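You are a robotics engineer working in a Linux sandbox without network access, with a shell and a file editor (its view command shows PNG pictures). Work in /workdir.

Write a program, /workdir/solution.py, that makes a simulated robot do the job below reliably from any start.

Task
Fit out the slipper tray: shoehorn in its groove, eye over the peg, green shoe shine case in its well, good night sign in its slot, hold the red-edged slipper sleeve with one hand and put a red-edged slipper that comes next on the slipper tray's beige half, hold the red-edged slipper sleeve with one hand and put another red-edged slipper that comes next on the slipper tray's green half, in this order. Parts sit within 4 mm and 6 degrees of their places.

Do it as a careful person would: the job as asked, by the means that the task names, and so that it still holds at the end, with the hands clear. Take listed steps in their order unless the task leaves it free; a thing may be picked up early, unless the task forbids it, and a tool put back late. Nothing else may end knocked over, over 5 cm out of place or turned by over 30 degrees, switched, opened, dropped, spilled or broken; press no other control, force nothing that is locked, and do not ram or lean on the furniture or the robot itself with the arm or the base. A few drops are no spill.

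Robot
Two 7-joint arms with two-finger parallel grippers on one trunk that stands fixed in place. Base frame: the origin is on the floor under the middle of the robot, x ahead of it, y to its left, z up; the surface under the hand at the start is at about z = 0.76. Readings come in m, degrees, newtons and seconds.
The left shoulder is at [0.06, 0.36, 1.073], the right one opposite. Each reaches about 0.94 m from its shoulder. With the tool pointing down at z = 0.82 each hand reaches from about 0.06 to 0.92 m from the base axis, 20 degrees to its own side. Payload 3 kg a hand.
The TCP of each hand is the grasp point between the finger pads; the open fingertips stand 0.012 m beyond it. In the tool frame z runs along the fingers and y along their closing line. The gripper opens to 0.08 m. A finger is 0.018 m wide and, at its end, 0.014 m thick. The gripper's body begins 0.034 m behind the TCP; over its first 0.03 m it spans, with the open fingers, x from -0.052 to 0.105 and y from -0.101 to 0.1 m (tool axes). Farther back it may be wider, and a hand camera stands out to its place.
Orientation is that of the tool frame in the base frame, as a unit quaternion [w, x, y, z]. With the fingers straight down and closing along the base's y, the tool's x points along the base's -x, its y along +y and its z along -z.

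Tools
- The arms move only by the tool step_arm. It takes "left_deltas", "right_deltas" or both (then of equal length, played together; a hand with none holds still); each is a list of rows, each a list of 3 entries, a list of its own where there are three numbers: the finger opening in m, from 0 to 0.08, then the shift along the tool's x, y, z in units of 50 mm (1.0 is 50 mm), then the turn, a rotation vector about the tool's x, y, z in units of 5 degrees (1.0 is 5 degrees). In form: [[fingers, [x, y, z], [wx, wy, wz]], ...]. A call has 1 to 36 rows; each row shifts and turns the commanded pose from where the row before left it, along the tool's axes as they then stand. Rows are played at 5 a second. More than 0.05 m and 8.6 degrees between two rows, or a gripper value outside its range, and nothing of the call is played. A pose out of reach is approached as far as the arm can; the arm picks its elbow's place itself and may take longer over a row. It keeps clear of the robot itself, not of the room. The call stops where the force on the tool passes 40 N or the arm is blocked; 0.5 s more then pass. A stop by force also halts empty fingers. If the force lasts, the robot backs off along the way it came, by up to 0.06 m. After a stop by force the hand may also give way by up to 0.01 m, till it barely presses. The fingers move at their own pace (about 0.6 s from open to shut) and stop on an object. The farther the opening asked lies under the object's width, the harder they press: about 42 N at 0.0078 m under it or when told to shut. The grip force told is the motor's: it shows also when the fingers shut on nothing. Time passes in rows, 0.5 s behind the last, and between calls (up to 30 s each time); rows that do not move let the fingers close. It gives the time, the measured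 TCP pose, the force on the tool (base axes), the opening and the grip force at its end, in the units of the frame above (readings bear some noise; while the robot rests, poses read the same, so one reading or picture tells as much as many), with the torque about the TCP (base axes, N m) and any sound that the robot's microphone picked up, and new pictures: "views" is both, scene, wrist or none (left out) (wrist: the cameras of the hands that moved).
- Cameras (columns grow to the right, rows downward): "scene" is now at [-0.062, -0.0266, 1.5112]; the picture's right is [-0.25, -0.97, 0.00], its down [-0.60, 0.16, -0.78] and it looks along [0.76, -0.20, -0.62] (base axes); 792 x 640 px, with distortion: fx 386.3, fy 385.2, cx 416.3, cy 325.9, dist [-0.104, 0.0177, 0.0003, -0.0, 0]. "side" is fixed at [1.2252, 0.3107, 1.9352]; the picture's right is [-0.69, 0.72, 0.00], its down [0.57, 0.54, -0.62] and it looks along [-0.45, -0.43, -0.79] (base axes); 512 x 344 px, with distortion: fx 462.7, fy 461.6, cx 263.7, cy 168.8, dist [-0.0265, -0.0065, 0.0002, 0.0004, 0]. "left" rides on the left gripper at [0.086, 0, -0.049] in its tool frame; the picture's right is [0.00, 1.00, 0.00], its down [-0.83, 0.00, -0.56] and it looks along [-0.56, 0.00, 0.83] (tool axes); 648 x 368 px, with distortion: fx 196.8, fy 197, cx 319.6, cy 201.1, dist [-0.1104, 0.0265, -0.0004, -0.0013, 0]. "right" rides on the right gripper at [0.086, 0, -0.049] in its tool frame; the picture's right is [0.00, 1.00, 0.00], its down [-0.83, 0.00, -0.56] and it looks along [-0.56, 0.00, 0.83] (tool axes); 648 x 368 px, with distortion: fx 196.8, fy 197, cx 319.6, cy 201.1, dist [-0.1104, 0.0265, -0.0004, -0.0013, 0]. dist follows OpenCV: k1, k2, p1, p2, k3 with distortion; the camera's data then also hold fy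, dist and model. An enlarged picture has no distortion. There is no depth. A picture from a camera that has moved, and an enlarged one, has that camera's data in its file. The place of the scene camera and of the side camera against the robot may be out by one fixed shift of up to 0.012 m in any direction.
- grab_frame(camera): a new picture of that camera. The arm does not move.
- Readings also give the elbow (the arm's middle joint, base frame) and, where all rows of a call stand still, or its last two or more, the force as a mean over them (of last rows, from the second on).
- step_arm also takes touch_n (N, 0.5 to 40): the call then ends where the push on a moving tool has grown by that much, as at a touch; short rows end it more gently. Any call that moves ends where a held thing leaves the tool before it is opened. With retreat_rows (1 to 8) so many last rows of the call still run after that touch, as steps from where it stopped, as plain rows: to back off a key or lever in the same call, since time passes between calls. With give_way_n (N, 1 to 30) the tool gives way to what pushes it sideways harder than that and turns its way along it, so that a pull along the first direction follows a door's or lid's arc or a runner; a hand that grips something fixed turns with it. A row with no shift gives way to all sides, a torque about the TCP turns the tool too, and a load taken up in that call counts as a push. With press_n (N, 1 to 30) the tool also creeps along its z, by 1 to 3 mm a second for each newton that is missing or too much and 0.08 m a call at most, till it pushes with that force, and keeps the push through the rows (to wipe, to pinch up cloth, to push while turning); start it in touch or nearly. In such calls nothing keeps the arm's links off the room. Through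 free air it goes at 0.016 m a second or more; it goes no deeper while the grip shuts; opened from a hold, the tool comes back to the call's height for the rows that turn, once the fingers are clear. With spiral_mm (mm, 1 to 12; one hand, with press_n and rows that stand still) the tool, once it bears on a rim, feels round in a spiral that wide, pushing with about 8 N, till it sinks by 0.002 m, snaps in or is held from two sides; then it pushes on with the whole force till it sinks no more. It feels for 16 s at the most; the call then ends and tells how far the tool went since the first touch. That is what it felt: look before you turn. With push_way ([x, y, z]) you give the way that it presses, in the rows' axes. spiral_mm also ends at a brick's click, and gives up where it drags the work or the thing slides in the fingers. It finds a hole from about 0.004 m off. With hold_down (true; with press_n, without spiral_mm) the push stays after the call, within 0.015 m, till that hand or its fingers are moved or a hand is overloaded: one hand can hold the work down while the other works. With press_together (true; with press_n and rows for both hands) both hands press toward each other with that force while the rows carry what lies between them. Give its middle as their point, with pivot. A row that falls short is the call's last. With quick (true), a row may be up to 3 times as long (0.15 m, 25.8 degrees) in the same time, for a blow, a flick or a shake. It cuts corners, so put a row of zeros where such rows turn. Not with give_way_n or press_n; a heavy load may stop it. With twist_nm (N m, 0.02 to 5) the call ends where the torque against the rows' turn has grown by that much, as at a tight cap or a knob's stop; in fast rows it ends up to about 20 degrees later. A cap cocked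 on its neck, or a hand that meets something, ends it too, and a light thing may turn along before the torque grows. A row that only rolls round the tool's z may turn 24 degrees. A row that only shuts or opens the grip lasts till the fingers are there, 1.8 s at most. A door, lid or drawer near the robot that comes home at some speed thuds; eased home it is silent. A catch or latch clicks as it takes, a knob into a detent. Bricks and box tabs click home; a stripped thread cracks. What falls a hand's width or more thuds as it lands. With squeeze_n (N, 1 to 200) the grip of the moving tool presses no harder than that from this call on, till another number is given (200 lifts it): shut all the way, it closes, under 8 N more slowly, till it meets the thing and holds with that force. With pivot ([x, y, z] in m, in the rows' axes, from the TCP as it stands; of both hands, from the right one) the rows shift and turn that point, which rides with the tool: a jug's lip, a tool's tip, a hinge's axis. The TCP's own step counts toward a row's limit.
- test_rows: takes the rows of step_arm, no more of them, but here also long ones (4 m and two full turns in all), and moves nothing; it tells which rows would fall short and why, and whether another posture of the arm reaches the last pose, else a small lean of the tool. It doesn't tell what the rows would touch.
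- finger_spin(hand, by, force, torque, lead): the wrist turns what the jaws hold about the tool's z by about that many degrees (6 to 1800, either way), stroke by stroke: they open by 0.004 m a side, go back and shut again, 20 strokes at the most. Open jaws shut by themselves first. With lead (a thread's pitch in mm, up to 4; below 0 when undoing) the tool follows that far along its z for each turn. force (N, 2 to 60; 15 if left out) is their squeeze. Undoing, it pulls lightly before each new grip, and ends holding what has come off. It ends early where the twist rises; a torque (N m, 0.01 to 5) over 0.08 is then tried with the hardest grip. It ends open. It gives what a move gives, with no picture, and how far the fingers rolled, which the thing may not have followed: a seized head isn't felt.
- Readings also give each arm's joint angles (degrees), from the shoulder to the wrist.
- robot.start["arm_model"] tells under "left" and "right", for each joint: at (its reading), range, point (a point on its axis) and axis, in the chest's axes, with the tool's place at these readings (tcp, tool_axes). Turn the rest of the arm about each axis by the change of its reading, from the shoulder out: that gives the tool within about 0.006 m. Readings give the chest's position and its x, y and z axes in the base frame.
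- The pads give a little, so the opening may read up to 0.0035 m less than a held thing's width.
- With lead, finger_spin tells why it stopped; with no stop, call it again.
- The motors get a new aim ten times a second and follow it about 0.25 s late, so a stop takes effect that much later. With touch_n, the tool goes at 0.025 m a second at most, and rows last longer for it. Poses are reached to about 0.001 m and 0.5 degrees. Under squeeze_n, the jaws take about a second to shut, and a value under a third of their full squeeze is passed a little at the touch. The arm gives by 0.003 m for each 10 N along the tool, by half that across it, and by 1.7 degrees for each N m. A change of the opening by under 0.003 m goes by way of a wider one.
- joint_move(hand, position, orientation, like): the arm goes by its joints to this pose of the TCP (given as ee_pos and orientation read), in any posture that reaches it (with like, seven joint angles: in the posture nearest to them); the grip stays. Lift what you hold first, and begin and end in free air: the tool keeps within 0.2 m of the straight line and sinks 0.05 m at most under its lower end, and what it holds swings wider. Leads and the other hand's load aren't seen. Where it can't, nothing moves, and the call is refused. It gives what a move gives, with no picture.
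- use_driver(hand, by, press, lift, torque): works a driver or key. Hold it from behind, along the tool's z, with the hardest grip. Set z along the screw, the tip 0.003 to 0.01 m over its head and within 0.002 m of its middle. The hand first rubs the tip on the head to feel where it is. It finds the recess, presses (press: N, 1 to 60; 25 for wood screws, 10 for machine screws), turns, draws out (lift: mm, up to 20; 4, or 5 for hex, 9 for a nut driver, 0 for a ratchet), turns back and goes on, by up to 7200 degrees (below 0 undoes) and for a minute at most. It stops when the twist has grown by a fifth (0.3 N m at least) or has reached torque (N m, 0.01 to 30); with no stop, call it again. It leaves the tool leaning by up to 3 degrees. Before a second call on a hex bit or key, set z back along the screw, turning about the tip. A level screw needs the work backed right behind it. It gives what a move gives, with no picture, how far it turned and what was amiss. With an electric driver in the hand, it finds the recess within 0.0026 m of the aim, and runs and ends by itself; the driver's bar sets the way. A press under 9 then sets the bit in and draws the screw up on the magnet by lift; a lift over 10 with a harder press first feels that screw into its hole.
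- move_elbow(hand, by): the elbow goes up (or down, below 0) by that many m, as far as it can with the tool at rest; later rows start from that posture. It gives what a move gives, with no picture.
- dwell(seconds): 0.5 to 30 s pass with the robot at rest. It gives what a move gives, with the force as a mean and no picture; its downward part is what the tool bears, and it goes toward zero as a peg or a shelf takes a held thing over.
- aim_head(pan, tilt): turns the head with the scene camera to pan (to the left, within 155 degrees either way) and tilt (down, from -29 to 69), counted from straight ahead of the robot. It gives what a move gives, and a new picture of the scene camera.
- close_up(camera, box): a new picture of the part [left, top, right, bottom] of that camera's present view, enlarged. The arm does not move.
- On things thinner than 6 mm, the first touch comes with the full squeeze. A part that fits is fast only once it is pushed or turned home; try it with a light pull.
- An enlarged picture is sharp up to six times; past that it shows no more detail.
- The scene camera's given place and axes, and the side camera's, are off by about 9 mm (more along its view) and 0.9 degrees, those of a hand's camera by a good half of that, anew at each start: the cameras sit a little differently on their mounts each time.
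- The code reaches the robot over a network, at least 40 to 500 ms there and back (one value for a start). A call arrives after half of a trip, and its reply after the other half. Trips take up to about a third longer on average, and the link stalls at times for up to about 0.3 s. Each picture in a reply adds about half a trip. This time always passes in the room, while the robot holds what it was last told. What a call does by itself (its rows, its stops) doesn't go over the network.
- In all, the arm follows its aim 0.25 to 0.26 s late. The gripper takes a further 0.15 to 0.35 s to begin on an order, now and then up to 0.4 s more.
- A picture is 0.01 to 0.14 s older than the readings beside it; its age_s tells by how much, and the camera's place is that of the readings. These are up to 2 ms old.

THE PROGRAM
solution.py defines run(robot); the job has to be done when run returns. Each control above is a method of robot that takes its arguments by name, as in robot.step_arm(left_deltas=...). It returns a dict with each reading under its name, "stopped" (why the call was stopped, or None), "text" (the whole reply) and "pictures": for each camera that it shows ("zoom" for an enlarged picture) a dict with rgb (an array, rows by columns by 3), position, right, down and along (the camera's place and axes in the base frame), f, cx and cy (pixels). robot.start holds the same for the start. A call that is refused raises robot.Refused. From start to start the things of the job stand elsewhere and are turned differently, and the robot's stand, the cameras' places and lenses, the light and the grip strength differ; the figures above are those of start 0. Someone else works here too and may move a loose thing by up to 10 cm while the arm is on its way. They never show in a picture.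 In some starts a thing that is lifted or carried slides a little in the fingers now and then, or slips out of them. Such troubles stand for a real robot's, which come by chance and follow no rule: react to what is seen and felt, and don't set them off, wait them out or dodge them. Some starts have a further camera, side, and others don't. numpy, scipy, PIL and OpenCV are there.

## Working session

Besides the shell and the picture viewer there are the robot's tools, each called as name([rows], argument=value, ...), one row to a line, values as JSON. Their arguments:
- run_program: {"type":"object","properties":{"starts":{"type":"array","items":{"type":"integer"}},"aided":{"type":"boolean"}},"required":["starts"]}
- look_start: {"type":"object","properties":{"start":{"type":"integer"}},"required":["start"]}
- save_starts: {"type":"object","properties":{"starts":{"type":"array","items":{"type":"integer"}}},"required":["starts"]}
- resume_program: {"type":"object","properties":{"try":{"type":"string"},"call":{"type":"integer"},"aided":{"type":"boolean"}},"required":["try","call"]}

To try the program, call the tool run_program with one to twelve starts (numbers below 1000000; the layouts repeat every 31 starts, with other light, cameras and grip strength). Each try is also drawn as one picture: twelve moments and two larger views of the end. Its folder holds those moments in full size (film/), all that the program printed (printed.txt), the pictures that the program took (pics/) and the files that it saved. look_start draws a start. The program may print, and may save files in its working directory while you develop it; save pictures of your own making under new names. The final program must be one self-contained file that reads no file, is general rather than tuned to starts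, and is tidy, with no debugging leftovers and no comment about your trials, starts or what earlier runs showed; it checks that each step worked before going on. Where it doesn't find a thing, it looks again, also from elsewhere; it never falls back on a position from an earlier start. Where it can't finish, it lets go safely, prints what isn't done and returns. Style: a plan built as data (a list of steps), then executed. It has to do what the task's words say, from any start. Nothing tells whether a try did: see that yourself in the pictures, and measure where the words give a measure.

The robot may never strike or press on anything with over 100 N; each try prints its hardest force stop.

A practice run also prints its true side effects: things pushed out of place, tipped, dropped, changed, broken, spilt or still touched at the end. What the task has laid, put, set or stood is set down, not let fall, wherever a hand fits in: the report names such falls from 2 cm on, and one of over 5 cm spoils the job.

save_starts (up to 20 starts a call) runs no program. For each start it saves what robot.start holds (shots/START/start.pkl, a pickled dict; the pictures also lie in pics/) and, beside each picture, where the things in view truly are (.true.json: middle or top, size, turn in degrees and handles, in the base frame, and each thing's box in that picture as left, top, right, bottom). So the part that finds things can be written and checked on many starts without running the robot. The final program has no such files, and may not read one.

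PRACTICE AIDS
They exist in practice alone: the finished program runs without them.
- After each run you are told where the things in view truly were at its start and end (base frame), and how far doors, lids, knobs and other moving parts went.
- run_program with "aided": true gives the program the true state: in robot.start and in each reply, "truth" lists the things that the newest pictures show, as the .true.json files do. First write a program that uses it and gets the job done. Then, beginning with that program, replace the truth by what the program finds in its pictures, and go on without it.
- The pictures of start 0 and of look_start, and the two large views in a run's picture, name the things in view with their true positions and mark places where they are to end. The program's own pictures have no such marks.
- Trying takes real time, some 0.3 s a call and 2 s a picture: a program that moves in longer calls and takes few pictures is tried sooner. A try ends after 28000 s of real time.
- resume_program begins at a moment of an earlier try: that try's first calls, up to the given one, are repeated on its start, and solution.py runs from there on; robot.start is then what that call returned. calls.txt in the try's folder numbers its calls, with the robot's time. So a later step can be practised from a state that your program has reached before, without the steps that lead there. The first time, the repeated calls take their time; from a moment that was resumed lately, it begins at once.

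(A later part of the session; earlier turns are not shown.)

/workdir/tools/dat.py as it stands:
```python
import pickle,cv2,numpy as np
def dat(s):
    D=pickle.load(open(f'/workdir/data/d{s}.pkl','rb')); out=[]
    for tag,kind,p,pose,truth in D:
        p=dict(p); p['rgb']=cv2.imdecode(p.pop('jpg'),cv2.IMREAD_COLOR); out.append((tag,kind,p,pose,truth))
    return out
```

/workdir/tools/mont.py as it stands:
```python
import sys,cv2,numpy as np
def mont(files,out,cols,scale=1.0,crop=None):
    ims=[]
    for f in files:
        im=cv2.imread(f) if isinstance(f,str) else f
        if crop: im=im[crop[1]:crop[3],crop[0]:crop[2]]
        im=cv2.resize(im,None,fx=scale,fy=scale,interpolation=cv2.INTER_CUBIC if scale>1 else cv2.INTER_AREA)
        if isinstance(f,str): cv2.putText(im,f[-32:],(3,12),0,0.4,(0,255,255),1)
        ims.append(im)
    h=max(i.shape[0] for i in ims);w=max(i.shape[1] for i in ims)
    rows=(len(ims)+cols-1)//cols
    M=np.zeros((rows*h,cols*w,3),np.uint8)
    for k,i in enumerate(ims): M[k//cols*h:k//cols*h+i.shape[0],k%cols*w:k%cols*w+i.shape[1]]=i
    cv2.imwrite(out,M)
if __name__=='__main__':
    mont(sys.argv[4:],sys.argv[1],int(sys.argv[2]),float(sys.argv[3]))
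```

```bash
cd /workdir && sed -n 251,490p src/d_job.py
```

```text
            arm.press(force, rest=3)
            arm.press(force, shifted(arm.pose, x=-distance - 0.001))
            arm.play(arm.rows(arm.track([shifted(arm.aim, z=0.08)])))
            self.remember(TRAY, shifted(before, x=-distance))
            self.check_tray(self.look())
            pushed |= self.shove()
        else:
            raise Setback("the tray does not come within reach")
        for part in pushed:
            self.locate(part)

    def choose_grip(self, part):
        """The grip that takes the part to its seat with room for the hand, else one that takes it to a stage.
        Gives the part's pose, the grip, the width and where the part goes, or None."""
        arm, points = self.right, self.obstacles(part)
        poses = [self.places[part]] + [self.places[part] @ HALF_TURN] * part.two_way
        options = []
        for grips, target, extra in [(part.grips, part.seat, 0)] + [(part.spare_grips, stage, 100) for stage in part.stages]:
            for pose, (rank, (grip, width)) in product(poses, enumerate(grips)):
                start, end = pose @ grip, self.places[TRAY] @ target @ grip
                boxes = hand_boxes(min(width + 0.014, WIDE_OPEN))
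                room = min([gap(boxes, shifted(start, z=z), points) for z in (0, 0.015, 0.03)]
                           + [gap(boxes[4:], end, points)])
                turning = abs(tool_angles(start)[0] - tool_angles(end)[0])
                spare = min(map(arm.spare_reach, (start, end, set_aside(shifted(end, z=0.03), part.aside))))
                if spare > 0.002 and room > -0.002:
                    cost = extra + 0.3 * rank + turning / 90 + 300 * max(0, 0.008 - room) + 200 * (room < 0.002)
                    cost += 100 * max(0, 0.02 - spare)
                    options.append((cost, pose, grip, width, target))
        for _, pose, grip, width, target in sorted(options, key=lambda option: option[0])[:12]:
            start, end = pose @ grip, self.places[TRAY] @ target @ grip
            if arm.can(*self.way(arm.pose, start), shifted(start, z=0.05), shifted(end, z=0.04), end):
                return pose, grip, width, target
        return None

    def examine(self, views, part, expected):
        """The pose of a part that lies not far from the expected one in pictures from close by, else None.
        If these do not settle it, a look from a second place tells how it lies."""
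        def guesses(view):
            yield expected
            for guess in scan(view, part.near_edges, expected, (0.04, 0.04), range(-24, 25, 6))[:3]:
                yield self.grounded(part, guess)

        def level_fit(pictures):
            tops = (frame((guess @ part.top)[:3, 3], heading(guess), lean)
                    for guess in guesses(pictures[0]) for lean in part.leans)
            return best_of((fit(pictures, part.near_edges, top @ inv(part.top), CLOSING_IN, part.slack, fewest=55)
                            for top in tops), 0.72)

        first, share = level_fit(views)
        if share > 0.72:
            return first
        self.travel(self.in_reach(set_aside(self.right.aim, -0.035) @ frame((0, 0.03, -0.01))), rest=1)
        further = self.look(carry(first, part.near_edges[:, :3]))
        pose, share = best_of((fit(views + further, part.near_edges, guess, (0.008, *CLOSING_IN), ASKEW, fewest=110)
                               for guess in (level_fit(further)[0], first, *guesses(views[0]))), 0.72)
        return pose if share > 0.6 else None

    def settle(self, part, pose):
        """Take it that the part lies at pose, in the tray if that is under it."""
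        self.in_tray.discard(part)
        if self.grounded(part, pose)[2, 3] > self.table + part.stands_on:
            self.in_tray.add(part)
        self.places[part] = pose

    def rummage(self, part):
        """Look closely at the things on which the part may have come down. True if it lies there."""
        self.right.opening = 0.0
        spots = [self.places[base] @ frame(spot) for base in part.bases for spot in CLOSE_LOOKS[base]]
        for spot in sorted(spots, key=lambda spot: apart(spot, self.right.pose)[0]):
            self.travel(self.in_reach(looking(spot[:3, 3], 0.17, 90, 25)), rest=1)
            views = self.look()
            area = np.repeat(spot[:2, 3], 2) + (-0.17, 0.17, -0.17, 0.17)
            guesses = [pose for _, pose in search(views[0], part.patches, self.table, area, part.cell, part.turns)[:8]]
            if part is CASE:  # Only its emblem gives it away on the green mat.
                guesses += [pose @ frame(yaw=turn) for pose in scan(views[0], CASE_EMBLEM, spot, (0.09, 0.1), cell=0.0015)
                            for turn in range(0, 180, 15)]
            fits = [fit(views, part.near_edges, self.grounded(part, guess), (0.008, 0.004, 0.002), ASKEW, 0.0003, fewest=55)
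                    for guess in guesses]
            for _, pose in distinct([(share, pose) for pose, share in fits if share > 0.7], 0.006, 6)[:3]:
                enlarged = self.look(carry(pose, part.near_edges[:, :3]))[1:]
                pose, share = fit(enlarged, part.near_edges, pose, CLOSING_IN, ASKEW, fewest=55)
                if share > 0.7:
                    self.settle(part, at_height(pose, max(pose[2, 3], self.grounded(part, pose)[2, 3])))
                    return True
        return False

    def locate(self, part):
        """Bring the open hand over the part and measure how it lies. Gives the grip and its width."""
        lost = part not in self.places
        for _ in range(5):
            if lost and not self.rummage(part):
                self.survey(part)
            choice, lost = self.choose_grip(part), False
            if not choice:
                self.note(self.survey(part), *set(PARTS) & set(self.places) - self.in_tray - {part})
                continue
            pose, grip, width, self.target = choice
            self.right.opening = min(width + 0.014, WIDE_OPEN)
            self.travel(shifted(pose @ grip, z=0.05))
            views = self.look(carry(pose, part.near_edges[:, :3]))
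            seen = self.examine(views, part, pose)
            if seen is None:
                lost = bool(self.note(views[0], part))
                continue
            self.remember(part, seen)
            if apart(seen @ grip, pose @ grip)[0] < 0.006 and abs(heading(inv(seen) @ pose)) < 5:
                return grip, width
        raise Setback(f"there is no way to grip the {part.name}")

    def pick(self, part):
        """Grip the part and lift it."""
        arm = self.right
        grip, width = self.locate(part)
        seen = self.places[part]
        goal = seen @ grip
        above = min(0.04, seen[2, 3] + part.height + 0.003 - lowest(hand_boxes(arm.opening), goal))
        arm.move(shifted(goal, z=above))
        if arm.feel(above, force=5, pace=0.004) and arm.pose[2, 3] > goal[2, 3] + 0.002:
            raise Setback(f"the fingers met something on their way down to the {part.name}")
        arm.grip(0.0, rows=2, squeeze_n=PART_SQUEEZE)
        if abs(arm.width - width + 0.001) > 0.004:
            raise Setback(f"the fingers did not close on the {part.name}")
        loose = inv(arm.pose) @ seen
        self.held, self.in_hand = part, shifted(loose, y=-loose[1, 3])
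        del self.places[part]
        self.in_tray.discard(part)
        arm.nudge(z=0.016, pace=0.008)

    def gauge(self, *also):
        """Measure how the held part sits in the fingers. Gives the pictures, which show the further points too."""
        arm, part = self.right, self.held
        if not arm.holds:
            raise Setback(f"the {part.name} slipped out of the fingers")
        edges = moved(part.held_edges, self.in_hand)
        views = self.look(np.vstack([carry(arm.pose, edges[:, :3]), *also]))
        pose, share = best_of((fit(views, edges, shifted(arm.pose, z=-slid), CLOSING_IN, BETWEEN_PADS)
                               for slid in np.arange(0, 0.026, 0.005)), 0.75)
        if share < 0.5:
            raise Setback(f"the {part.name} cannot be made out in the fingers")
        self.in_hand = inv(arm.pose) @ pose @ self.in_hand
        for view, corners in product(views, part.corners(arm.pose @ self.in_hand)):
            view.hide(corners)
            view.hide_fingers(arm.width)
        return views

    def over_seat(self, height):
        """The tool pose that has the held part over its seat, its underside at that height in the tray."""
        return self.places[TRAY] @ at_height(self.held.seat, height) @ inv(self.in_hand)

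    def hover(self):
        """The tool pose that has both the held part and its seat in view, as low as there is room."""
        boxes, points = hand_boxes(self.right.width), self.obstacles(self.held, over=0.024)
        for height in PEG + np.arange(0.009, 0.06, 0.005):
            pose = set_aside(self.over_seat(height), self.held.aside)
            if min(gap(boxes, pose, points), gap(self.held.boxes, pose @ self.in_hand, points)) > 0.008:
                break
        return pose

    def let_go(self):
        arm, part = self.right, self.held
        self.places[part] = arm.pose @ self.in_hand
        self.in_tray.add(part)
        arm.grip(min(arm.width + 0.009, WIDE_OPEN), rows=2)
        self.held = None
        arm.nudge(z=0.04, pace=0.015)

    def shift_over(self, goal, **options):
        """A short move that goes sideways at the higher of its two heights."""
        height = max(goal[2, 3], self.right.aim[2, 3])
        self.right.move(at_height(self.right.aim, height), at_height(goal, height), goal, **options)

    def insert(self):
        """Bring the held part to its seat, line it up by sight and lower it in by touch."""
        arm, part = self.right, self.held
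        for _ in range(8):
            hover = self.hover()
            if apart(arm.pose, hover)[0] > 0.06:
                self.travel(hover, rest=1)
            else:
                self.shift_over(hover, pace=0.012, rest=1)
            opening = carry(self.places[TRAY] @ at_height(part.seat, part.rim), box(*part.solids[0][:2], (0,)))
            if not self.check_tray(self.gauge(opening)):
                continue
            goal = self.over_seat(part.entry + 0.002)
            self.shift_over(goal, pace=0.01)
            arm.trim(goal)
            fingers_low = goal[2, 3] - lowest(hand_boxes(arm.width), goal) + self.table + part.rim + 0.0005
            home = max(self.over_seat(part.seat[2, 3] - 0.001)[2, 3], fingers_low)
            arm.feel(goal[2, 3] - home, pace=0.0015)
            if arm.pose[2, 3] < home + 0.0035:
                return self.let_go()
        raise Setback(f"the {part.name} does not go into its seat")

    def lay_down(self):
        arm = self.right
        self.travel(shifted(self.places[TRAY] @ self.target @ inv(self.in_hand), z=0.012))
        arm.feel(0.013)
        self.let_go()

    def is_seated(self, part):
        """Look from where the hand is whether the part lies in its seat."""
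        seat = self.places[TRAY] @ part.seat
        views = self.look(carry(seat, part.near_edges[:, :3]))
        pose, share = best_of((fit(views, part.near_edges, seat @ frame(tilt=lean), CLOSING_IN, FREE)
                               for lean in part.leans), 0.72)
        self.places[part] = pose = pose if share > 0.6 else seat
        self.check_tray(views)
        self.places[part] = pose
        distance, angle = apart(self.places[TRAY] @ part.seat @ part.middle, pose @ part.middle)
        return share > 0.6 and distance < 0.0033 and angle < 5

    def fit_part(self, part):
        if self.held and self.shortfall() >= REACH_SLACK:
            self.target = part.stages[0]
            self.lay_down()
        if not self.held:
            self.draw_tray()
            self.pick(part)
        if self.target is not part.seat:
            self.lay_down()
            self.pick(part)
        if self.target is not part.seat:
            raise Setback(f"the {part.name} cannot be taken the right way round")
        self.insert()
        if not self.is_seated(part):
            raise Setback(f"the {part.name} does not lie right in its seat")

    def raise_sign(self):
        """If the sign has fallen flat, take it by its sides and stand it on the mat."""
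        self.places.pop(FLAT_SIGN, None)
        if not self.held and self.rummage(FLAT_SIGN):
            self.places.pop(SIGN, None)
            self.pick(FLAT_SIGN)
        if self.held is FLAT_SIGN:
            self.gauge()
            self.lay_down()
            self.settle(SIGN, self.grounded(SIGN, self.places.pop(FLAT_SIGN) @ inv(STOOD_UP)))
```

```bash
cd /workdir && cat src/e_slippers.py && cat src/dev.py src/t_all.py src/t_drop.py
```

```text
# ---------------------------------------------------------------- the slippers

# In the sleeve's frame: where its film is pinched, and where that pinch is then held,
# raised to make the mouth gape and drawn back to make room in front of it.
FILM_PINCH = tool((0.284, 0, 0.045), 180)
FILM_HELD = tool((0.354, 0, 0.11), 180)
FILM_SQUEEZE = 16
MOUTH_ROOM = np.array([[(0.002, -0.06, 0), (0.12, 0.06, 0.1)]])
HEEL_INSIDE, HEEL_OUTSIDE, TOE_OUTSIDE, MOUTH = 0.12, 0.035, 0.03, 0.085

# The fingertips' way onto a heel, as (ahead, height): through the open air, or low under the lip of the film and then up.
ONTO_BARE_HEEL = [(-0.065, 0.038), (0.014, 0.038)]
ONTO_COVERED_HEEL = [(-0.075, 0.021), (-0.03, 0.021), (-0.018, 0.034), (0.014, 0.034)]

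# The heel tapers, so it creeps forward in the fingers: once as they shut, and once more on the way to the tray.
HEEL_GRIP, HEEL_SQUEEZE, HEEL_CREEP = tool((0.004, 0, TIP)), 20, frame((0.002, 0, 0))
BESIDE_HEEL = box((0.004, 0.01, 0.016), (-0.052, 0.052), (0,))
SAGGING = (0.01, 0.01, 0.0005, 0.005, 0.05, 0.2)
LYING = (0.01, 0.01, 0.01, 0.03, 0.1, 0.2)

# A slipper swings in the grip on its heel, so it is led with its toe trailing. A station of that way is
# (ahead, aside, turn, slope): the toe's place and the slipper's turn, counted from its seat, and how steep it stands.
STEEP, SHALLOW = 40, 18


def stations_between(start, goal, pace):
    leg = np.subtract(goal, start)
    count = int(max(norm(leg[:2]) / pace, abs(leg[2:]).max() / 8)) + 1
    return list(np.linspace(start, goal, count + 1)[1:])


class Job(Fitter):
    """Also lays out the slippers."""

    def __init__(self, robot):
        super().__init__(robot)
        self.sleeve_home, self.sleeve_stand, self.heel = None, None, None

    def find_sleeve(self):
        """Look down on the sleeve. Once it has been handled, only its closed end is as it was."""
        for _ in range(2):
            self.travel(self.in_reach(self.places[SLEEVE] @ tool((0.03, 0, 0.2), 180, 42)), rest=1)
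            view = self.look()[0]
            if not self.note(view, SLEEVE):
                return view
            if self.sleeve_home is not None:
                self.places[SLEEVE] = scan(view, SLEEVE_END, self.sleeve_home, (0.12, 0.08), range(-20, 21, 4), cell=0.003)[0]
                return view
            self.survey(SLEEVE)
        raise Setback("the slipper sleeve cannot be made out")

    def pinch_film(self):
        """Press the left fingertips on the film and gather a fold. The squeeze only builds up on film if it is asked for."""
        arm = self.left
        arm.feel(0.035, pace=0.004)
        arm.press(6, rest=4)
        arm.opening = 0.0
        arm.press(6, rest=6, squeeze_n=FILM_SQUEEZE)
        if arm.squeeze < FILM_SQUEEZE / 2:
            arm.grip(0.03, rows=3)

    def hold_sleeve(self):
        """Pinch the sleeve's closed end with the left hand and raise it."""
        arm = self.left
        arm.opening, self.right.opening = 0.03, 0.0
        if arm.pose[2, 3] < LEFT_REST[2, 3] - 0.01:
            arm.move(at_height(arm.aim, self.table + 0.2), LEFT_REST)
        before = self.find_sleeve()
        sleeve = self.places[SLEEVE]
        arm.move(shifted(sleeve @ FILM_PINCH, z=0.1), sleeve @ FILM_PINCH, rest=2)
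        (was, _), (now, share) = (fit([view], SLEEVE.edges, sleeve, (0.008, 0.004, 0.002), tolerance=SLEEVE.tolerance)
                                  for view in (before, self.look()[0]))
        if apart(now, was)[0] > 0.01 or (share < 0.4 and self.sleeve_home is None):
            raise Setback("the slipper sleeve does not lie where it was seen")
        self.pinch_film()
        self.check_hold()
        if self.sleeve_home is None:
            self.sleeve_home = sleeve
            for back in np.arange(0, 0.1, 0.005):
                self.sleeve_stand = sleeve @ frame((back, 0, 0))
                if gap(MOUTH_ROOM, self.sleeve_stand, self.obstacles(SLEEVE)) > 0:
                    break
            self.heel = self.sleeve_stand @ frame((HEEL_INSIDE, 0, 0))
        goal = self.sleeve_stand @ FILM_HELD
        arm.move(at_height(shifted(arm.aim, *0.3 * (goal - arm.aim)[:3, 3]), goal[2, 3]), goal, pace=0.015)
        self.places[SLEEVE] = goal @ inv(at_height(FILM_PINCH, FILM_HELD[2, 3]))
        self.check_hold()

    def check_hold(self):
        if not self.left.holds:
            raise Setback("the sleeve is not in the left hand")

    def in_sleeve(self, pose):
        """How far along the sleeve a pose lies, if it is in line with it; else far ahead of it."""
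        along, across, _ = (inv(self.sleeve_stand) @ pose)[:3, 3]
        return along if abs(across) < 0.08 else -1.0

    def heel_guesses(self, slipper):
        yield self.heel
        try:
            self.survey(slipper)
            yield self.places.pop(slipper)
        except Setback:
            pass
        for along in (0.08, -0.04, -0.16):
            yield self.sleeve_stand @ frame((along, 0, 0))

    def find_heel(self, slipper):
        """Look down on the heel of the next slipper, first where it is expected. Gives the pictures."""
        self.right.opening = 0.0
        for guess in self.heel_guesses(slipper):
            guess = frame((*guess[:2, 3], self.table + SOLE / 2), heading(guess))
            self.travel(self.in_reach(guess @ tool((-0.05, 0, 0.11), 180, 30)), rest=1)
            views = self.look(carry(guess, box((-0.05, 0.09), (-0.06, 0.06), (0,))))
            pose, share = best_of((fit(views, HEEL, pose, (0.004, 0.002), SAGGING, slipper.tolerance)
                                   for pose in scan(views[0], HEEL, guess, (0.08, 0.06), range(-24, 25, 6))[:3]), 0.7)
            if share > 0.7:
                self.heel = frame(pose[:3, 3], heading(pose))
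                return views
        raise Setback("no slipper's heel is to be seen")

    def is_bare(self, view):
        """Whether the heel lies clear of the film, with room for the fingers beside it."""
        beside = np.median(redness(view, carry(at_height(self.heel, self.table), BESIDE_HEEL)).reshape(-1, 2), axis=0)
        return self.in_sleeve(self.heel) < (0.06 if beside.min() > 0.28 else 0.0)

    def drag_heel(self):
        """Reach into the sleeve's mouth, press on the heel with shut fingers and draw it out."""
        arm, depth = self.right, self.in_sleeve(self.heel)
        heel = frame((*self.heel[:2, 3], self.table), heading(self.sleeve_stand))
        drag = -max(depth - HEEL_OUTSIDE, 0.02) * heel[:3, 0]
        first, *rest = (heel @ tool((ahead, 0, height), 180, 30)
                        for ahead, height in (ONTO_COVERED_HEEL if depth > MOUTH else ONTO_BARE_HEEL))
        arm.move(at_height(first, self.table + 0.04), first)
        arm.move(*rest, pace=0.008)
        arm.feel(0.025, force=2)
        arm.press(7, rest=4)
        on_heel = arm.pose[2, 3]
        arm.press(7, shifted(arm.aim, *drag), pace=0.006)
        if arm.pose[2, 3] > on_heel - 0.006:
            self.heel = shifted(heel, *drag)
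        arm.nudge(*heel[:3, :3] @ (-0.01, 0, 0.02), pace=0.01)
        self.check_hold()

    def pinch_heel(self, slipper, views):
        """Take the heel by its sides, low enough to hold it and high enough to miss what lies under it.
        The fingers barely span it, so they come down behind it and slide on."""
        arm, behind = self.right, shifted(HEEL_GRIP, x=-0.01, z=-0.001)
        arm.opening = WIDE_OPEN
        self.travel(self.in_reach(self.heel @ shifted(behind, z=0.05), spare=0.004), rest=1)
        views = views + self.look(carry(self.heel, HEEL[:, :3]))
        pose, share = fit(views, HEEL, self.heel, (0.005, 0.003, 0.0015), LYING, tolerance=0.0004)
        if share < 0.6:
            raise Setback("the heel does not stay where it is seen")
        self.heel = frame((*pose[:2, 3], max(pose[2, 3], self.table)), heading(pose))
        above = self.heel @ shifted(behind, z=0.011)
        arm.move(above, pace=0.02)
        arm.trim(above)
        touched = arm.feel(0.011, pace=0.0015)
        if arm.pose[2, 3] > above[2, 3] - 0.0075:
            raise Setback("the fingers met something on their way down to the heel")
        arm.move(at_height(self.heel @ HEEL_GRIP, arm.aim[2, 3] + 0.0004 * touched), pace=0.004)
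        arm.grip(0.0, rows=4, squeeze_n=HEEL_SQUEEZE)
        if not 0.062 < arm.width < 0.0785:
            raise Setback("the fingers did not close on the heel")
        self.held, self.in_hand = slipper, inv(at_height(HEEL_GRIP, arm.pose[2, 3] - self.heel[2, 3])) @ HEEL_CREEP

    def station(self):
        """The station at which the held slipper is."""
        heel = inv(self.places[TRAY] @ self.held.seat) @ self.right.pose @ self.in_hand
        slope = np.degrees(np.arcsin(min(heel[2, 3] / SLIPPER_LENGTH, 1)))
        toe = carry(frame(heel[:3, 3], heading(heel), slope), (SLIPPER_LENGTH, 0, 0))
        return np.array([toe[0] - SLIPPER_LENGTH, toe[1], heading(heel), slope])

    def slipper_at(self, station):
        ahead, aside, turn, slope = station
        toe = self.places[TRAY] @ self.held.seat @ frame((SLIPPER_LENGTH + ahead, aside, 0), turn, slope)
        return toe @ frame((-SLIPPER_LENGTH, 0, 0))

    def lead(self, *stations, pace=0.02):
        """Lead the held slipper through the stations, with the hand tilted half as much as the slipper."""
        way = [station for leg in zip((self.station(), *stations), stations) for station in stations_between(*leg, 3 * pace)]
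        self.right.move(*(self.in_reach(self.slipper_at(station) @ frame(tilt=-station[3] / 2) @ inv(self.in_hand), 0.006)
                          for station in way), pace=pace)

    def draw_out(self):
        """Raise the heel, going backward till the toe has left the sleeve."""
        start = self.station()
        inside = max(self.in_sleeve(self.slipper_at(start)) + SLIPPER_LENGTH - TOE_OUTSIDE - 0.025, 0)

        def backed(distance, slope):
            return np.r_[start[:2] - distance * frame(yaw=start[2])[:2, 0], start[2], slope]

        for distance, slope, pace in ((0.01, start[3] + 3.5, 0.008), (0.01 + 0.45 * inside, 13, 0.015)):
            self.lead(backed(distance, slope), pace=pace)
            if inside:
                self.check_hold()
        self.lead(backed(0.01 + inside, 26), backed(0.025 + inside, STEEP), pace=0.015)

    def route(self):
        """The shortest way for the toe round what stands on the desk: aside, back, and across to its half."""
        start, points = self.station(), self.obstacles(SLEEVE, *SLIPPERS, over=0.012)
        ways = [np.array([start, (start[0], aside, 0, STEEP), (ahead, aside, 0, STEEP), (ahead, 0, 0, STEEP)])
                for aside, ahead in product(start[1] + np.arange(0, 0.15, 0.015), -np.arange(0.015, 0.2, 0.015))]
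        ways.sort(key=lambda way: abs(np.diff(way[:, :2], axis=0)).sum() - way[-1, 0])

        def room(way):
            stations = [station for leg in zip(way, way[1:]) for station in stations_between(*leg, 0.015)]
            return min(gap(self.held.boxes, self.slipper_at(station), points) for station in stations)

        return best_of(((way[1:], room(way)) for way in ways), 0.009)[0]

    def over_half(self, height):
        """The tool pose that has the held heel over its place, leaning no more than the reach asks for."""
        for roll in range(0, -10, -1):
            pose = self.places[TRAY] @ self.held.seat @ frame((0, 0, height), roll=roll) @ inv(self.in_hand)
            if self.right.spare_reach(pose) > 0.008:
                break
        return pose

    def bring_to_half(self):
        """Lead the slipper onto its half of the mat, lower it and slide it forward."""
        *way, last = self.route()
        self.lead(*way, last)
        self.in_hand = self.in_hand @ HEEL_CREEP
        self.lead((last[0] - 0.01, 0, 0, SHALLOW), (-0.005, 0, 0, 3), pace=0.015)

    def put_down(self, depth):
        """Lower what the right hand holds till it rests, and let go."""
        arm = self.right
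        arm.feel(depth, force=2, pace=0.0015 if depth < 0.02 else 0.004)
        if self.held in SLIPPERS:
            self.heel, self.held = arm.pose @ self.in_hand, None
            arm.grip(WIDE_OPEN, rows=3)
            arm.nudge(*self.heel[:3, :3] @ (-0.008, 0, 0.002), pace=0.004)
        else:
            self.held = None
            arm.grip(min(arm.width + 0.014, WIDE_OPEN), rows=3)
        arm.nudge(z=0.05, pace=0.02)

    def lies_right(self, slipper):
        seat = self.places[TRAY] @ slipper.seat
        self.travel(self.in_reach(looking(carry(seat, (0.1, 0, 0)), 0.24, 90, 20)), rest=1)
        views = self.look(carry(seat, INSOLE[:, :3]))
        laid = frame((*self.heel[:2, 3], seat[2, 3]), heading(self.heel))
        self.heel, share = best_of((fit(views, INSOLE, laid @ frame(yaw=turn), (0.008, 0.004, 0.002), FREE, slipper.tolerance)
                                    for turn in (0, 6, -6)), 0.75)
        for view, corners in product(views, slipper.corners(self.heel)):
            view.hide(corners)
        self.check_tray(views)
        off = inv(self.places[TRAY] @ slipper.seat) @ self.heel
        return share > 0.6 and norm(carry(off, (0.13, 0, 0))[:2] - (0.13, 0)) < 0.004 and abs(heading(off)) < 4

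    def lay_slipper(self, slipper):
        self.draw_tray()
        if not self.left.holds:
            self.hold_sleeve()
        for _ in range(4):
            views = self.find_heel(slipper)
            if self.is_bare(views[0]):
                break
            self.drag_heel()
        else:
            raise Setback("the heel does not come out of the sleeve")
        self.pinch_heel(slipper, views)
        if np.all(np.less(apart(self.heel, self.places[TRAY] @ slipper.seat), (0.04, 20))):
            self.right.nudge(z=0.01, pace=0.005)
        else:
            self.draw_out()
            self.bring_to_half()
        self.right.move(self.over_half(0.005), pace=0.004)
        self.right.trim(self.over_half(0.005))
        self.put_down(0.006)
        if not self.lies_right(slipper):
            raise Setback(f"the {slipper.name} does not lie right")
        self.places[slipper] = self.heel
        self.in_tray.add(slipper)
        self.heel = self.sleeve_stand @ frame((0.07, 0, 0))

    def return_sleeve(self):
        """Lay the sleeve down where it was."""
        arm = self.left
        if arm.holds:
            arm.move(at_height(self.sleeve_home @ FILM_PINCH, arm.aim[2, 3]), self.sleeve_home @ FILM_PINCH, pace=0.015)
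            arm.feel(0.026, pace=0.004)
        arm.grip(0.04, rows=3)
        arm.move(at_height(arm.aim, LEFT_REST[2, 3]), pace=0.03)

    def regroup(self):
        """After a setback: note what the right hand has lost, lay down a slipper that it still has, and get it clear."""
        arm = self.right
        if self.held in SLIPPERS:
            flat = self.station() * (1, 1, 1, 0)
            if arm.holds:
                self.lead(flat + (-0.01, 0, 0, 3), pace=0.015)
                self.put_down(0.022)
            else:
                self.heel, self.held = self.slipper_at(flat), None
        if not arm.holds:
            self.held = None
        if not self.held:
            if arm.opening == 0 and arm.width > 0.0007:
                arm.grip(min(arm.width + 0.014, WIDE_OPEN), rows=3)
            arm.move(at_height(arm.aim, max(arm.aim[2, 3], self.table + 0.09)), pace=0.02)

    def withdraw(self):
        """Let go of everything and bring both hands clear."""
        self.regroup()
        if self.held:
            self.put_down(lowest(self.held.boxes, self.right.pose @ self.in_hand) - self.table + 0.005)
        self.return_sleeve()
        self.travel(RIGHT_REST)


# ---------------------------------------------------------------- the plan

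@dataclass
class Step:
    """An action that raises a Setback unless it has worked, and a remedy that goes before each further try."""
    text: str
    action: callable
    arguments: tuple = ()
    tries: int = 7
    remedy: callable = None


PLAN = [
    Step("find the slipper tray", Job.calibrate, tries=3),
    Step("find the shoehorn, the case, the sign and the sleeve", Job.find_things, tries=2),
    Step("put the shoehorn in its groove, eye over the peg", Job.fit_part, (HORN,)),
    Step("put the shoe shine case in its well", Job.fit_part, (CASE,)),
    Step("put the good night sign in its slot", Job.fit_part, (SIGN,), remedy=Job.raise_sign),
    Step("hold the sleeve and put a slipper on the beige half", Job.lay_slipper, (BEIGE_SLIPPER,)),
    Step("hold the sleeve and put a slipper on the green half", Job.lay_slipper, (GREEN_SLIPPER,)),
]


def carry_out(job, step):
    """Try the step till it has worked. False if it never does."""
    for attempt in range(step.tries):
        try:
            if attempt:
                job.regroup()
            if attempt and step.remedy:
                step.remedy(job)
            step.action(job, *step.arguments)
            return True
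        except (Setback, job.robot.Refused) as setback:
            print(f"{step.text}: {setback}")
    return False


def run(robot):
    job = Job(robot)
    for number, step in enumerate(PLAN):
        if not carry_out(job, step):
            print("Not done:", "; ".join(rest.text for rest in PLAN[number:]))
            break
    else:
        print("The slipper tray is fitted out.")
    carry_out(job, Step("bring the hands clear", Job.withdraw, tries=3))


# ================================================================ DEV
import pickle as _pk, traceback as _tb, sys as _sys, time as _time
np.set_printoptions(suppress=True,precision=1,linewidth=220)
_LOG=open('log.txt','w'); _S={'truth':{}, 'n':0,'clock':0,'views':[], 'all':[]}
_print0=print
def log(*a): _print0('%6.1f'%_S['clock'],*a,file=_LOG,flush=True)
def p6(P): return np.r_[P[:3,3]*1e3,turn_of(P)]
def tp(P): return np.r_[P[:3,3]*1e3,tool_angles(P)]
class _Rob:
    def __init__(s,r): s._r=r; s.start=r.start; s.Refused=r.Refused
    def __getattr__(s,n):
        f=getattr(s._r,n)
        def g(**k):
            r=f(**k); _S['n']+=1; _S['clock']=r.get('clock',_S['clock'])
            if r.get('truth'):
                seen=set()
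                for t in r['truth']:
                    nm=t['name']
                    if nm=='red-edged slipper':
                        if nm not in seen: _S['truth'][nm]=[]
                        _S['truth'][nm].append(t); seen.add(nm)
                    else: _S['truth'][nm]=t
            who=_sys._getframe(1); names=[]
            while who and len(names)<5: names.append(who.f_code.co_name); who=who.f_back
            if n=='step_arm':
                for sd in('left','right'):
                    if sd+'_deltas' in k:
                        A=Arm(None,sd,r)
                        log('  #%d'%_S['n'],'<'.join(x for x in names if x not in('play','_play')),sd[0],len(k[sd+'_deltas']),tp(A.pose),'F',r[sd+'_wrist_force'],'w%.1f/%.1f g%.0f/%.0f'%(r['left_grip_width']*1e3,r['right_grip_width']*1e3,r['left_grip_force'],r['right_grip_force']),'q',np.round(r[sd+'_joint angles']).astype(int).tolist(),('STOP '+r['stopped'][:70]) if r['stopped'] else '', 'SOUND '+r['text'].split('sound')[1][:60] if 'sound' in r['text'] else '')
            elif n=='test_rows':
                if 'every row is in reach' not in r['text']: log('  #%d test'%_S['n'],r['text'][:200].replace('\n',' '))
            return r
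        return g
_fit0=fit
def fit(views,edges,pose,reaches,*a,**k):
    P,sh=_fit0(views,edges,pose,reaches,*a,**k); who=_sys._getframe(1).f_code.co_name
    if who not in('spot','calibrate'):
        log('    fit',who,'#%d'%_S['n'],'share %.2f'%sh,'change',p6(inv(pose)@P),'at',p6(P))
        for v in views: v.marks=getattr(v,'marks',[])+[(v.edges(edges,P,0.001),P,k.get('tolerance',0.00012))]
        for i,v in enumerate(views):
            im=np.clip(v.picture['rgb'][...,::-1]*1.4,0,255).astype(np.uint8).copy()
            for sg,Q,tol in v.marks:
                if len(sg[0]):
                    for u,m in zip(v.pixels(carry(Q,sg[0])),abs(v.misses(sg,Q,tol))): cv2.circle(im,(int(round(u[0]*16)),int(round(u[1]*16))),16,(0,255,255) if m<2.5 else (255,0,0),-1,cv2.LINE_AA,4)
            cv2.imwrite('v%03d_%d.jpg'%(v.n,i),im)
    return P,sh
_look0=Desk.look
def _look(self,*a,**k):
    V=_look0(self,*a,**k); who=_sys._getframe(1).f_code.co_name
    for v in V:
        v.n=_S['n']; _S['all'].append((who,_S['n'],{**{a:b for a,b in v.picture.items() if a!='rgb'},'jpg':cv2.imencode('.jpg',v.picture['rgb'],[1,97])[1]},self.right.pose,self.right.width+1*bool(self.held),(self.mount,self.offset,self.cast),dict(_S['truth'])))
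    return V
Desk.look=_look
_spot0=Desk.spot
def _spot(self,view,thing,*a):
    P=_spot0(self,view,thing,*a); log('    spot',thing.name,None if P is None else p6(P)); return P
Desk.spot=_spot
def truth(*names):
    for n in names:
        t=_S['truth'].get(n)
        for t in (t if isinstance(t,list) else [t]):
            if t: log('    TRUE',{k:v for k,v in t.items() if k not in('size','box')})
def slips():
    out=[]
    for t in _S['truth'].get('red-edged slipper',[]):
        cs=np.array(t['corners']); i=min((norm(cs[i]-cs[(i+1)%4]),i) for i in range(4))[1]
        heel=(cs[i]+cs[(i+1)%4])/2; toe=(cs[(i+2)%4]+cs[(i+3)%4])/2; u=toe-heel
        out.append((heel,np.degrees(np.arctan2(u[1],u[0]))))
        log('    SLIP heel',heel*1e3,'toe',toe*1e3,'yaw %.1f'%out[-1][1],'mid',t['centre'],'roll %.0f'%(1e3*(cs[i]-cs[(i+1)%4])[2]))
    t=_S['truth'].get('red-edged slipper sleeve')
    if t: log('    SLEEVE',t['centre'],np.round(np.array(t.get('corners',[0]))*1e3).astype(int).tolist())
    return out
def dump(): _pk.dump(_S['all'],open('views.pkl','wb'))
_play0=Arm.play
def _play(self,rows,**k):
    aim=self.aim
    for _,s,t in rows: aim=aim@twist(np.r_[np.multiply(s,0.05),np.radians(t)*5])
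    r=_play0(self,rows,**k)
    if _S.get('lag',1): log('        lag',(self.pose-aim)[:3,3]*1e3,turn_of(self.pose@inv(aim)))
    return r
Arm.play=_play
_run0=run
def print(*a):
    log('PRINT',*a); _print0('%.0fs'%_S['clock'],str(a[0]).split(': ')[-1][:90])
_co0=carry_out
def carry_out(job,step):
    log('==',step.text); _S['job']=job; r=_co0(job,step)
    return r
def _wrap(name):
    f=getattr(Job,name)
    def g(self,*a,**k):
        r=f(self,*a,**k)
        log('  --',name,r if isinstance(r,(bool,np.bool_)) else '', 'heel',None if self.heel is None else p6(self.heel))
        if name in('find_heel','lies_right'): slips()
        return r
    setattr(Job,name,g)
for _n in ('find_heel','is_bare','pinch_heel','lies_right'): _wrap(_n)
_red0=redness
def redness(v,p):
    r=_red0(v,p); log('    redness',np.round(r*100)); return r
def run(robot):
    _S['lag']=0; _S['hash']=int(abs(robot.start['left_ee_pos'][0])*1e4+abs(robot.start['right_ee_pos'][1])*1e4+abs(robot.start['right_ee_pos'][2])*1e4); log('HASH',_S['hash']%4)
    try: _run0(_Rob(robot))
    except Exception: log(_tb.format_exc()); _print0(_tb.format_exc())
    _print0('clock',_S['clock']); dump()
# deliberate drops in rigid-only tries
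import random as _rnd
_mv0=Arm.move
def _drop_move(self,*way,**k):
    job=_S['job']; D=_S['drop']
    if self.side=='right' and job.held is D[0] and D[1] is not None and _sys._getframe(1).f_code.co_name=='travel':
        track=self.track(way); n=max(1,int(D[1]*(len(track)-1))); D[1]=None
        self.play(self.rows(track[:n+1][-37:]) if n<36 else self.rows(track[:n+1]))
        w=self.width; self.opening=min(w+0.006,0.08); self.play(self.still(4)); self.opening=0.0; self.play(self.still(5)); lag=_rnd.randrange(5)
        if track[n+1:n+1+lag]: self.play(self.rows([self.aim]+track[n+1:n+1+lag]))
        log('DROP',D[0].name,tp(self.pose),'part',p6(self.pose@job.in_hand)); job.robot.grab_frame(camera='scene'); truth(D[2])
        t=_S['truth'].get(D[2]); _print0('DROP',D[2],np.round((self.pose@job.in_hand@D[0].middle)[:3,3],3).tolist(),'->',t and (t['centre'],t['yaw'],t['tilt'],t['foot_top_z']))
        raise Setback('dropped')
    return _mv0(self,*way,**k)
def run(robot):
    _S['lag']=0; h=int(abs(robot.start['left_ee_pos'][0])*1e4+abs(robot.start['right_ee_pos'][1])*1e4+abs(robot.start['right_ee_pos'][2])*1e4); _rnd.seed(h+SEED)
    job=Job(_Rob(robot)); _S['job']=job; _S['drop']=[None,None,None]; Arm.move=_drop_move
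    try:
        for step in PLAN[:2]: carry_out(job,step)
        for step,n in zip(PLAN[2:5],('shoehorn','shoe shine case','good night sign')):
            part=step.arguments[0]
            if part.name not in DROPS and part.name not in ALSO: continue
            _S['drop']=[part,(0.15+0.85*_rnd.random()) if part.name in DROPS else None,n]; step.tries=5
            ok=carry_out(job,step); _print0('OK' if ok else 'FAILED',n); truth(n)
            if not ok: job.regroup()
            if job.held: break
    except Exception: log(_tb.format_exc()); _print0(_tb.format_exc())
    dump()
SEED=1; DROPS=('shoehorn','shoe shine case','good night sign'); ALSO=()
```

```bash
cd /workdir && ls runs | tail -8; grep -h "held thing" runs/03[0-9]*/log.txt runs/03[0-9]*/*/log.txt 2>/dev/null | sed 's/.*STOP//' | sort | uniq -c | head; grep -rh "held thing" runs/037*/calls.txt | head -3; tools/b.sh dev.py t_all.py
```

```text
037_start75
037_start76
037_start78
037_start80
037_start83
037_start90
038_start68
039_start80
      1   62.8 PRINT put the shoehorn in its groove, eye over the peg: the right arm did not arrive: stopped in row 1 (right hand): the held thing left the tool; the commanded pose is now the measured one
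      1   73.8 PRINT put the shoehorn in its groove, eye over the peg: the right arm did not arrive: stopped in row 31 (right hand): the held thing left the tool; the commanded pose is now the measured one
      1   83.6 PRINT put the shoehorn in its groove, eye over the peg: the right arm did not arrive: stopped in row 7 (right hand): the held thing left the tool; the commanded pose is now the measured one
      1  106.5 PRINT put the shoe shine case in its well: the right arm did not arrive: stopped in row 15 (right hand): the held thing left the tool; the commanded pose is now the measured one
      1  107.5 PRINT put the good night sign in its slot: the right arm did not arrive: stopped in row 7 (right hand): the held thing left the tool; the commanded pose is now the measured one
      1  131.0 PRINT put the shoehorn in its groove, eye over the peg: the right arm did not arrive: stopped in row 7 (right hand): the held thing left the tool; the commanded pose is now the measured one
      1  199.8 PRINT hold the sleeve and put a slipper on the beige half: the right arm did not arrive: stopped in row 8 (right hand): the held thing left the tool; the commanded pose is now the measured one
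      1  267.9 PRINT hold the sleeve and put a slipper on the beige half: the right arm did not arrive: stopped in row 7 (right hand): the held thing left the tool; the commanded pose is now the measured one
      1  344.3 PRINT hold the sleeve and put a slipper on the green half: the right arm did not arrive: stopped in row 21 (right hand): the held thing left the tool; the commanded pose is now the measured one
      3  stopped in row 1 (right hand): the held thing left the tool; the comma 
0 2 ['0s The slipper tray is fitted out.', 'clock 0.0']
1 2 ['0s The slipper tray is fitted out.']
2 3 ['0s The slipper tray is fitted out.']
1638 solution.py
```

```bash
cd /workdir && cat tools/dv.py; ls tools; cat tools/smoke.py | head -70
```

```text
import sys; sys.path.insert(0,'/workdir/tools')
import glob,os,time
for f in ['a_base','b_sight','c_things']:
    if os.path.exists(f'/workdir/src/{f}.py'): exec(compile(open(f'/workdir/src/{f}.py').read(),f,'exec'))
from dat import dat
from mont import mont
np.set_printoptions(suppress=True,precision=2,linewidth=200)
SS=(6,7,9,10,11,16,21,25,26,30)
def views(s,mount=np.eye(4)):
    out=[]
    for d in dat(s):
        v=View(d[2],d[3],mount,np.zeros(3)); v.hide_fingers(0.08); v.tag=d[0]; v.kind=d[1]; v.truth={t['name']:t for t in d[4]} if d[4] else out[-1].truth; v.hand=d[3]; out.append(v)
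    return out
def drawv(v,items,gain=1.0,scale=1):
    im=np.clip(v.picture['rgb'][...,::-1]*float(gain),0,255).astype(np.uint8).copy(); im[v.clear==0]//=2
    im=cv2.resize(im,None,fx=scale,fy=scale,interpolation=cv2.INTER_CUBIC)
    for E,pose in items:
        sg=v.edges(E,pose,0.0008); m=abs(v.misses(sg,pose))
        if not len(m): continue
        for u,k in zip((v.pixels(carry(pose,sg[0]))+0.5)*scale-0.5,m):
            cv2.circle(im,(int(round(u[0]*16)),int(round(u[1]*16))),14,(0,255,255) if k<2.5 else (0,0,255),-1,cv2.LINE_AA,4)
    return im
def p6(P): return np.r_[P[:3,3]*1e3,turn_of(P)]
import pickle
def rv(run):
    out=[]
    for who,n,p,hand,w,mount,T in pickle.load(open(f'/workdir/runs/{run}/views.pkl','rb')):
        p=dict(p); p['rgb']=cv2.imdecode(p.pop('jpg'),1); v=View(p,hand,*((*mount,np.zeros(3))[:3] if isinstance(mount,tuple) else (mount,np.zeros(3),np.zeros(3)))); (w<0.5 and v.hide_fingers(w)); v.who,v.n,v.hand,v.w,v.truth=who,n,hand,w,T; v.zoom='dist' not in p; out.append(v)
    return out
def wire(v,items,gain=1.4):
    im=np.clip(v.picture['rgb'][...,::-1]*float(gain),0,255).astype(np.uint8).copy()
    for pts,col in items:
        for u in v.pixels(pts):
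            if abs(u).max()<3000: cv2.circle(im,(int(round(u[0]*16)),int(round(u[1]*16))),14,col,-1,cv2.LINE_AA,4)
    return im
b.sh
cal1.py
cal2.py
creep.py
dat.py
dv.py
fit_parts.py
fit_tray.py
geo.py
gf.py
k1.py
kin.py
l.sh
last.sh
lastn.sh
mont.py
s.sh
smoke.py
summ.py
t1.py
t10.py
t11.py
t12.py
t13.py
t14.py
t15.py
t16.py
t17.py
t18.py
t19.py
t2.py
t20.py
t21.py
t22.py
t23.py
t24.py
t25.py
t26.py
t27.py
t28.py
t29.py
t3.py
t30.py
t31.py
t32.py
t33.py
t34.py
t35.py
t4.py
t5.py
t6.py
t7.py
t8.py
t9.py
tri.py
# kinematic fake robot: runs the code paths of solution.py with stubbed sight, with and without random setbacks
import os,pickle,sys,random,types,io,contextlib,traceback,numpy as np; os.chdir('/tmp')
from scipy.spatial.transform import Rotation
M=types.ModuleType('sol'); sys.modules['sol']=M; G=M.__dict__; exec(compile(open('/workdir/solution.py').read(),'solution.py','exec'),G)
ST=pickle.load(open('/workdir/shots/0/start.pkl','rb')); frame,twist=G['frame'],G['twist']
P={'p':0.0}; bad=lambda k=1:random.random()<k*P['p']
def up(name,var):
    f=sys._getframe(1)
    while f:
        if f.f_code.co_name==name: return f.f_locals.get(var,True)
        f=f.f_back
class R:
    fake=True
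    class Refused(Exception): pass
    def __init__(s):
        s.start=ST; s.r={k:v for k,v in ST.items() if k not in('pictures','truth')}; s.pose={h:G['Arm'](None,h,ST).pose for h in('left','right')}; s.held=0
    def step_arm(s,**k):
        stop=None
        for h in('left','right'):
            for o,sh,t in k.get(h+'_deltas',[]):
                assert 0<=o<=0.08 and np.linalg.norm(sh)<=1.0001 and np.linalg.norm(t)<=1.72,(o,sh,t)
                s.pose[h]=s.pose[h]@twist(np.r_[np.multiply(sh,0.05),np.radians(t)*5]); w=o
                if o==0 and h=='left': w=0 if bad() else 0.0015
                if h=='right':
                    if o>0: s.held=0
                    elif 'squeeze_n' in k: s.held=0.07 if up('pinch_heel','x') else (up('pick','width') or 0.07)-0.001
                    elif s.held and bad(0.03): s.held=0; stop='the held thing left the tool'
                    w=o or s.held
                s.r[h+'_grip_width']=w; s.r[h+'_grip_force']=30*(o==0)
            if h+'_deltas' in k: assert 1<=len(k[h+'_deltas'])<=36,len(k[h+'_deltas'])
            s.r[h+'_ee_pos']=s.pose[h][:3,3].tolist(); x,y,z,w=Rotation.from_matrix(s.pose[h][:3,:3]).as_quat(); s.r[h+'_orientation']=[w,x,y,z]
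        return {**s.r,'stopped':stop or ('touch' if 'touch_n' in k and bad() else None),'text':''}
    def test_rows(s,**k): return {'text':'every row is in reach'}
    def grab_frame(s,camera):
        C=s.pose['right']@G['CAMERA_IN_TOOL']; p={**ST['pictures']['right'],'position':C[:3,3],'right':C[:3,0],'down':C[:3,1],'along':C[:3,2]}
        return {'pictures':{'right':p,'zoom':p},'text':''}
    def close_up(s,camera,box):
        assert 0<=box[0]<box[2]<=648 and 0<=box[1]<box[3]<=368,box; return s.grab_frame(camera)
W={G['TRAY']:frame((0.826,-0.325,0.76)),G['HORN']:frame((0.48,-0.2,0.76),15),G['CASE']:frame((0.63,-0.3,0.76),8),G['SIGN']:frame((0.632,-0.166,0.7648),-7),G['SLEEVE']:frame((0.59,-0.085,0.76),90)}
def cal(self):
    self.left.move(G['LEFT_REST']); self.survey(G['TRAY'],G['HORN'],G['CASE'],G['SIGN'],G['SLEEVE'])
G['Desk'].spot=lambda self,v,t,*a,**k:None if bad() else self.places.get(t,W.get(t,frame((0.7,-0.3,0.76))))
G['fit']=lambda v,e,p,*a,**k:(p,0.0 if bad() else 1.0)
sc=G['scan']; G['scan']=lambda v,e,p,*a,**k:(sc(v,e,p,*a,**k),[p])[1]
G['redness']=lambda v,p:np.ones(len(p))
G['PLAN'][0].action=cal
G['_FAKE']=True
if 'dump' in G: G['dump']=lambda:0; G['_spot0']=None
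for seed in range(int(sys.argv[1]) if len(sys.argv)>1 else 3):
    random.seed(seed); P['p']=0.15*bool(seed); o=io.StringIO()
    with contextlib.redirect_stdout(o): G['run'](R())
    t=o.getvalue()
    if 'Traceback' in t: print(t[t.index('Traceback'):][-900:]); break
    print(seed,len(t.splitlines()),[l[:70] for l in t.splitlines() if 'Not done' in l or 'fitted' in l or not seed])
```

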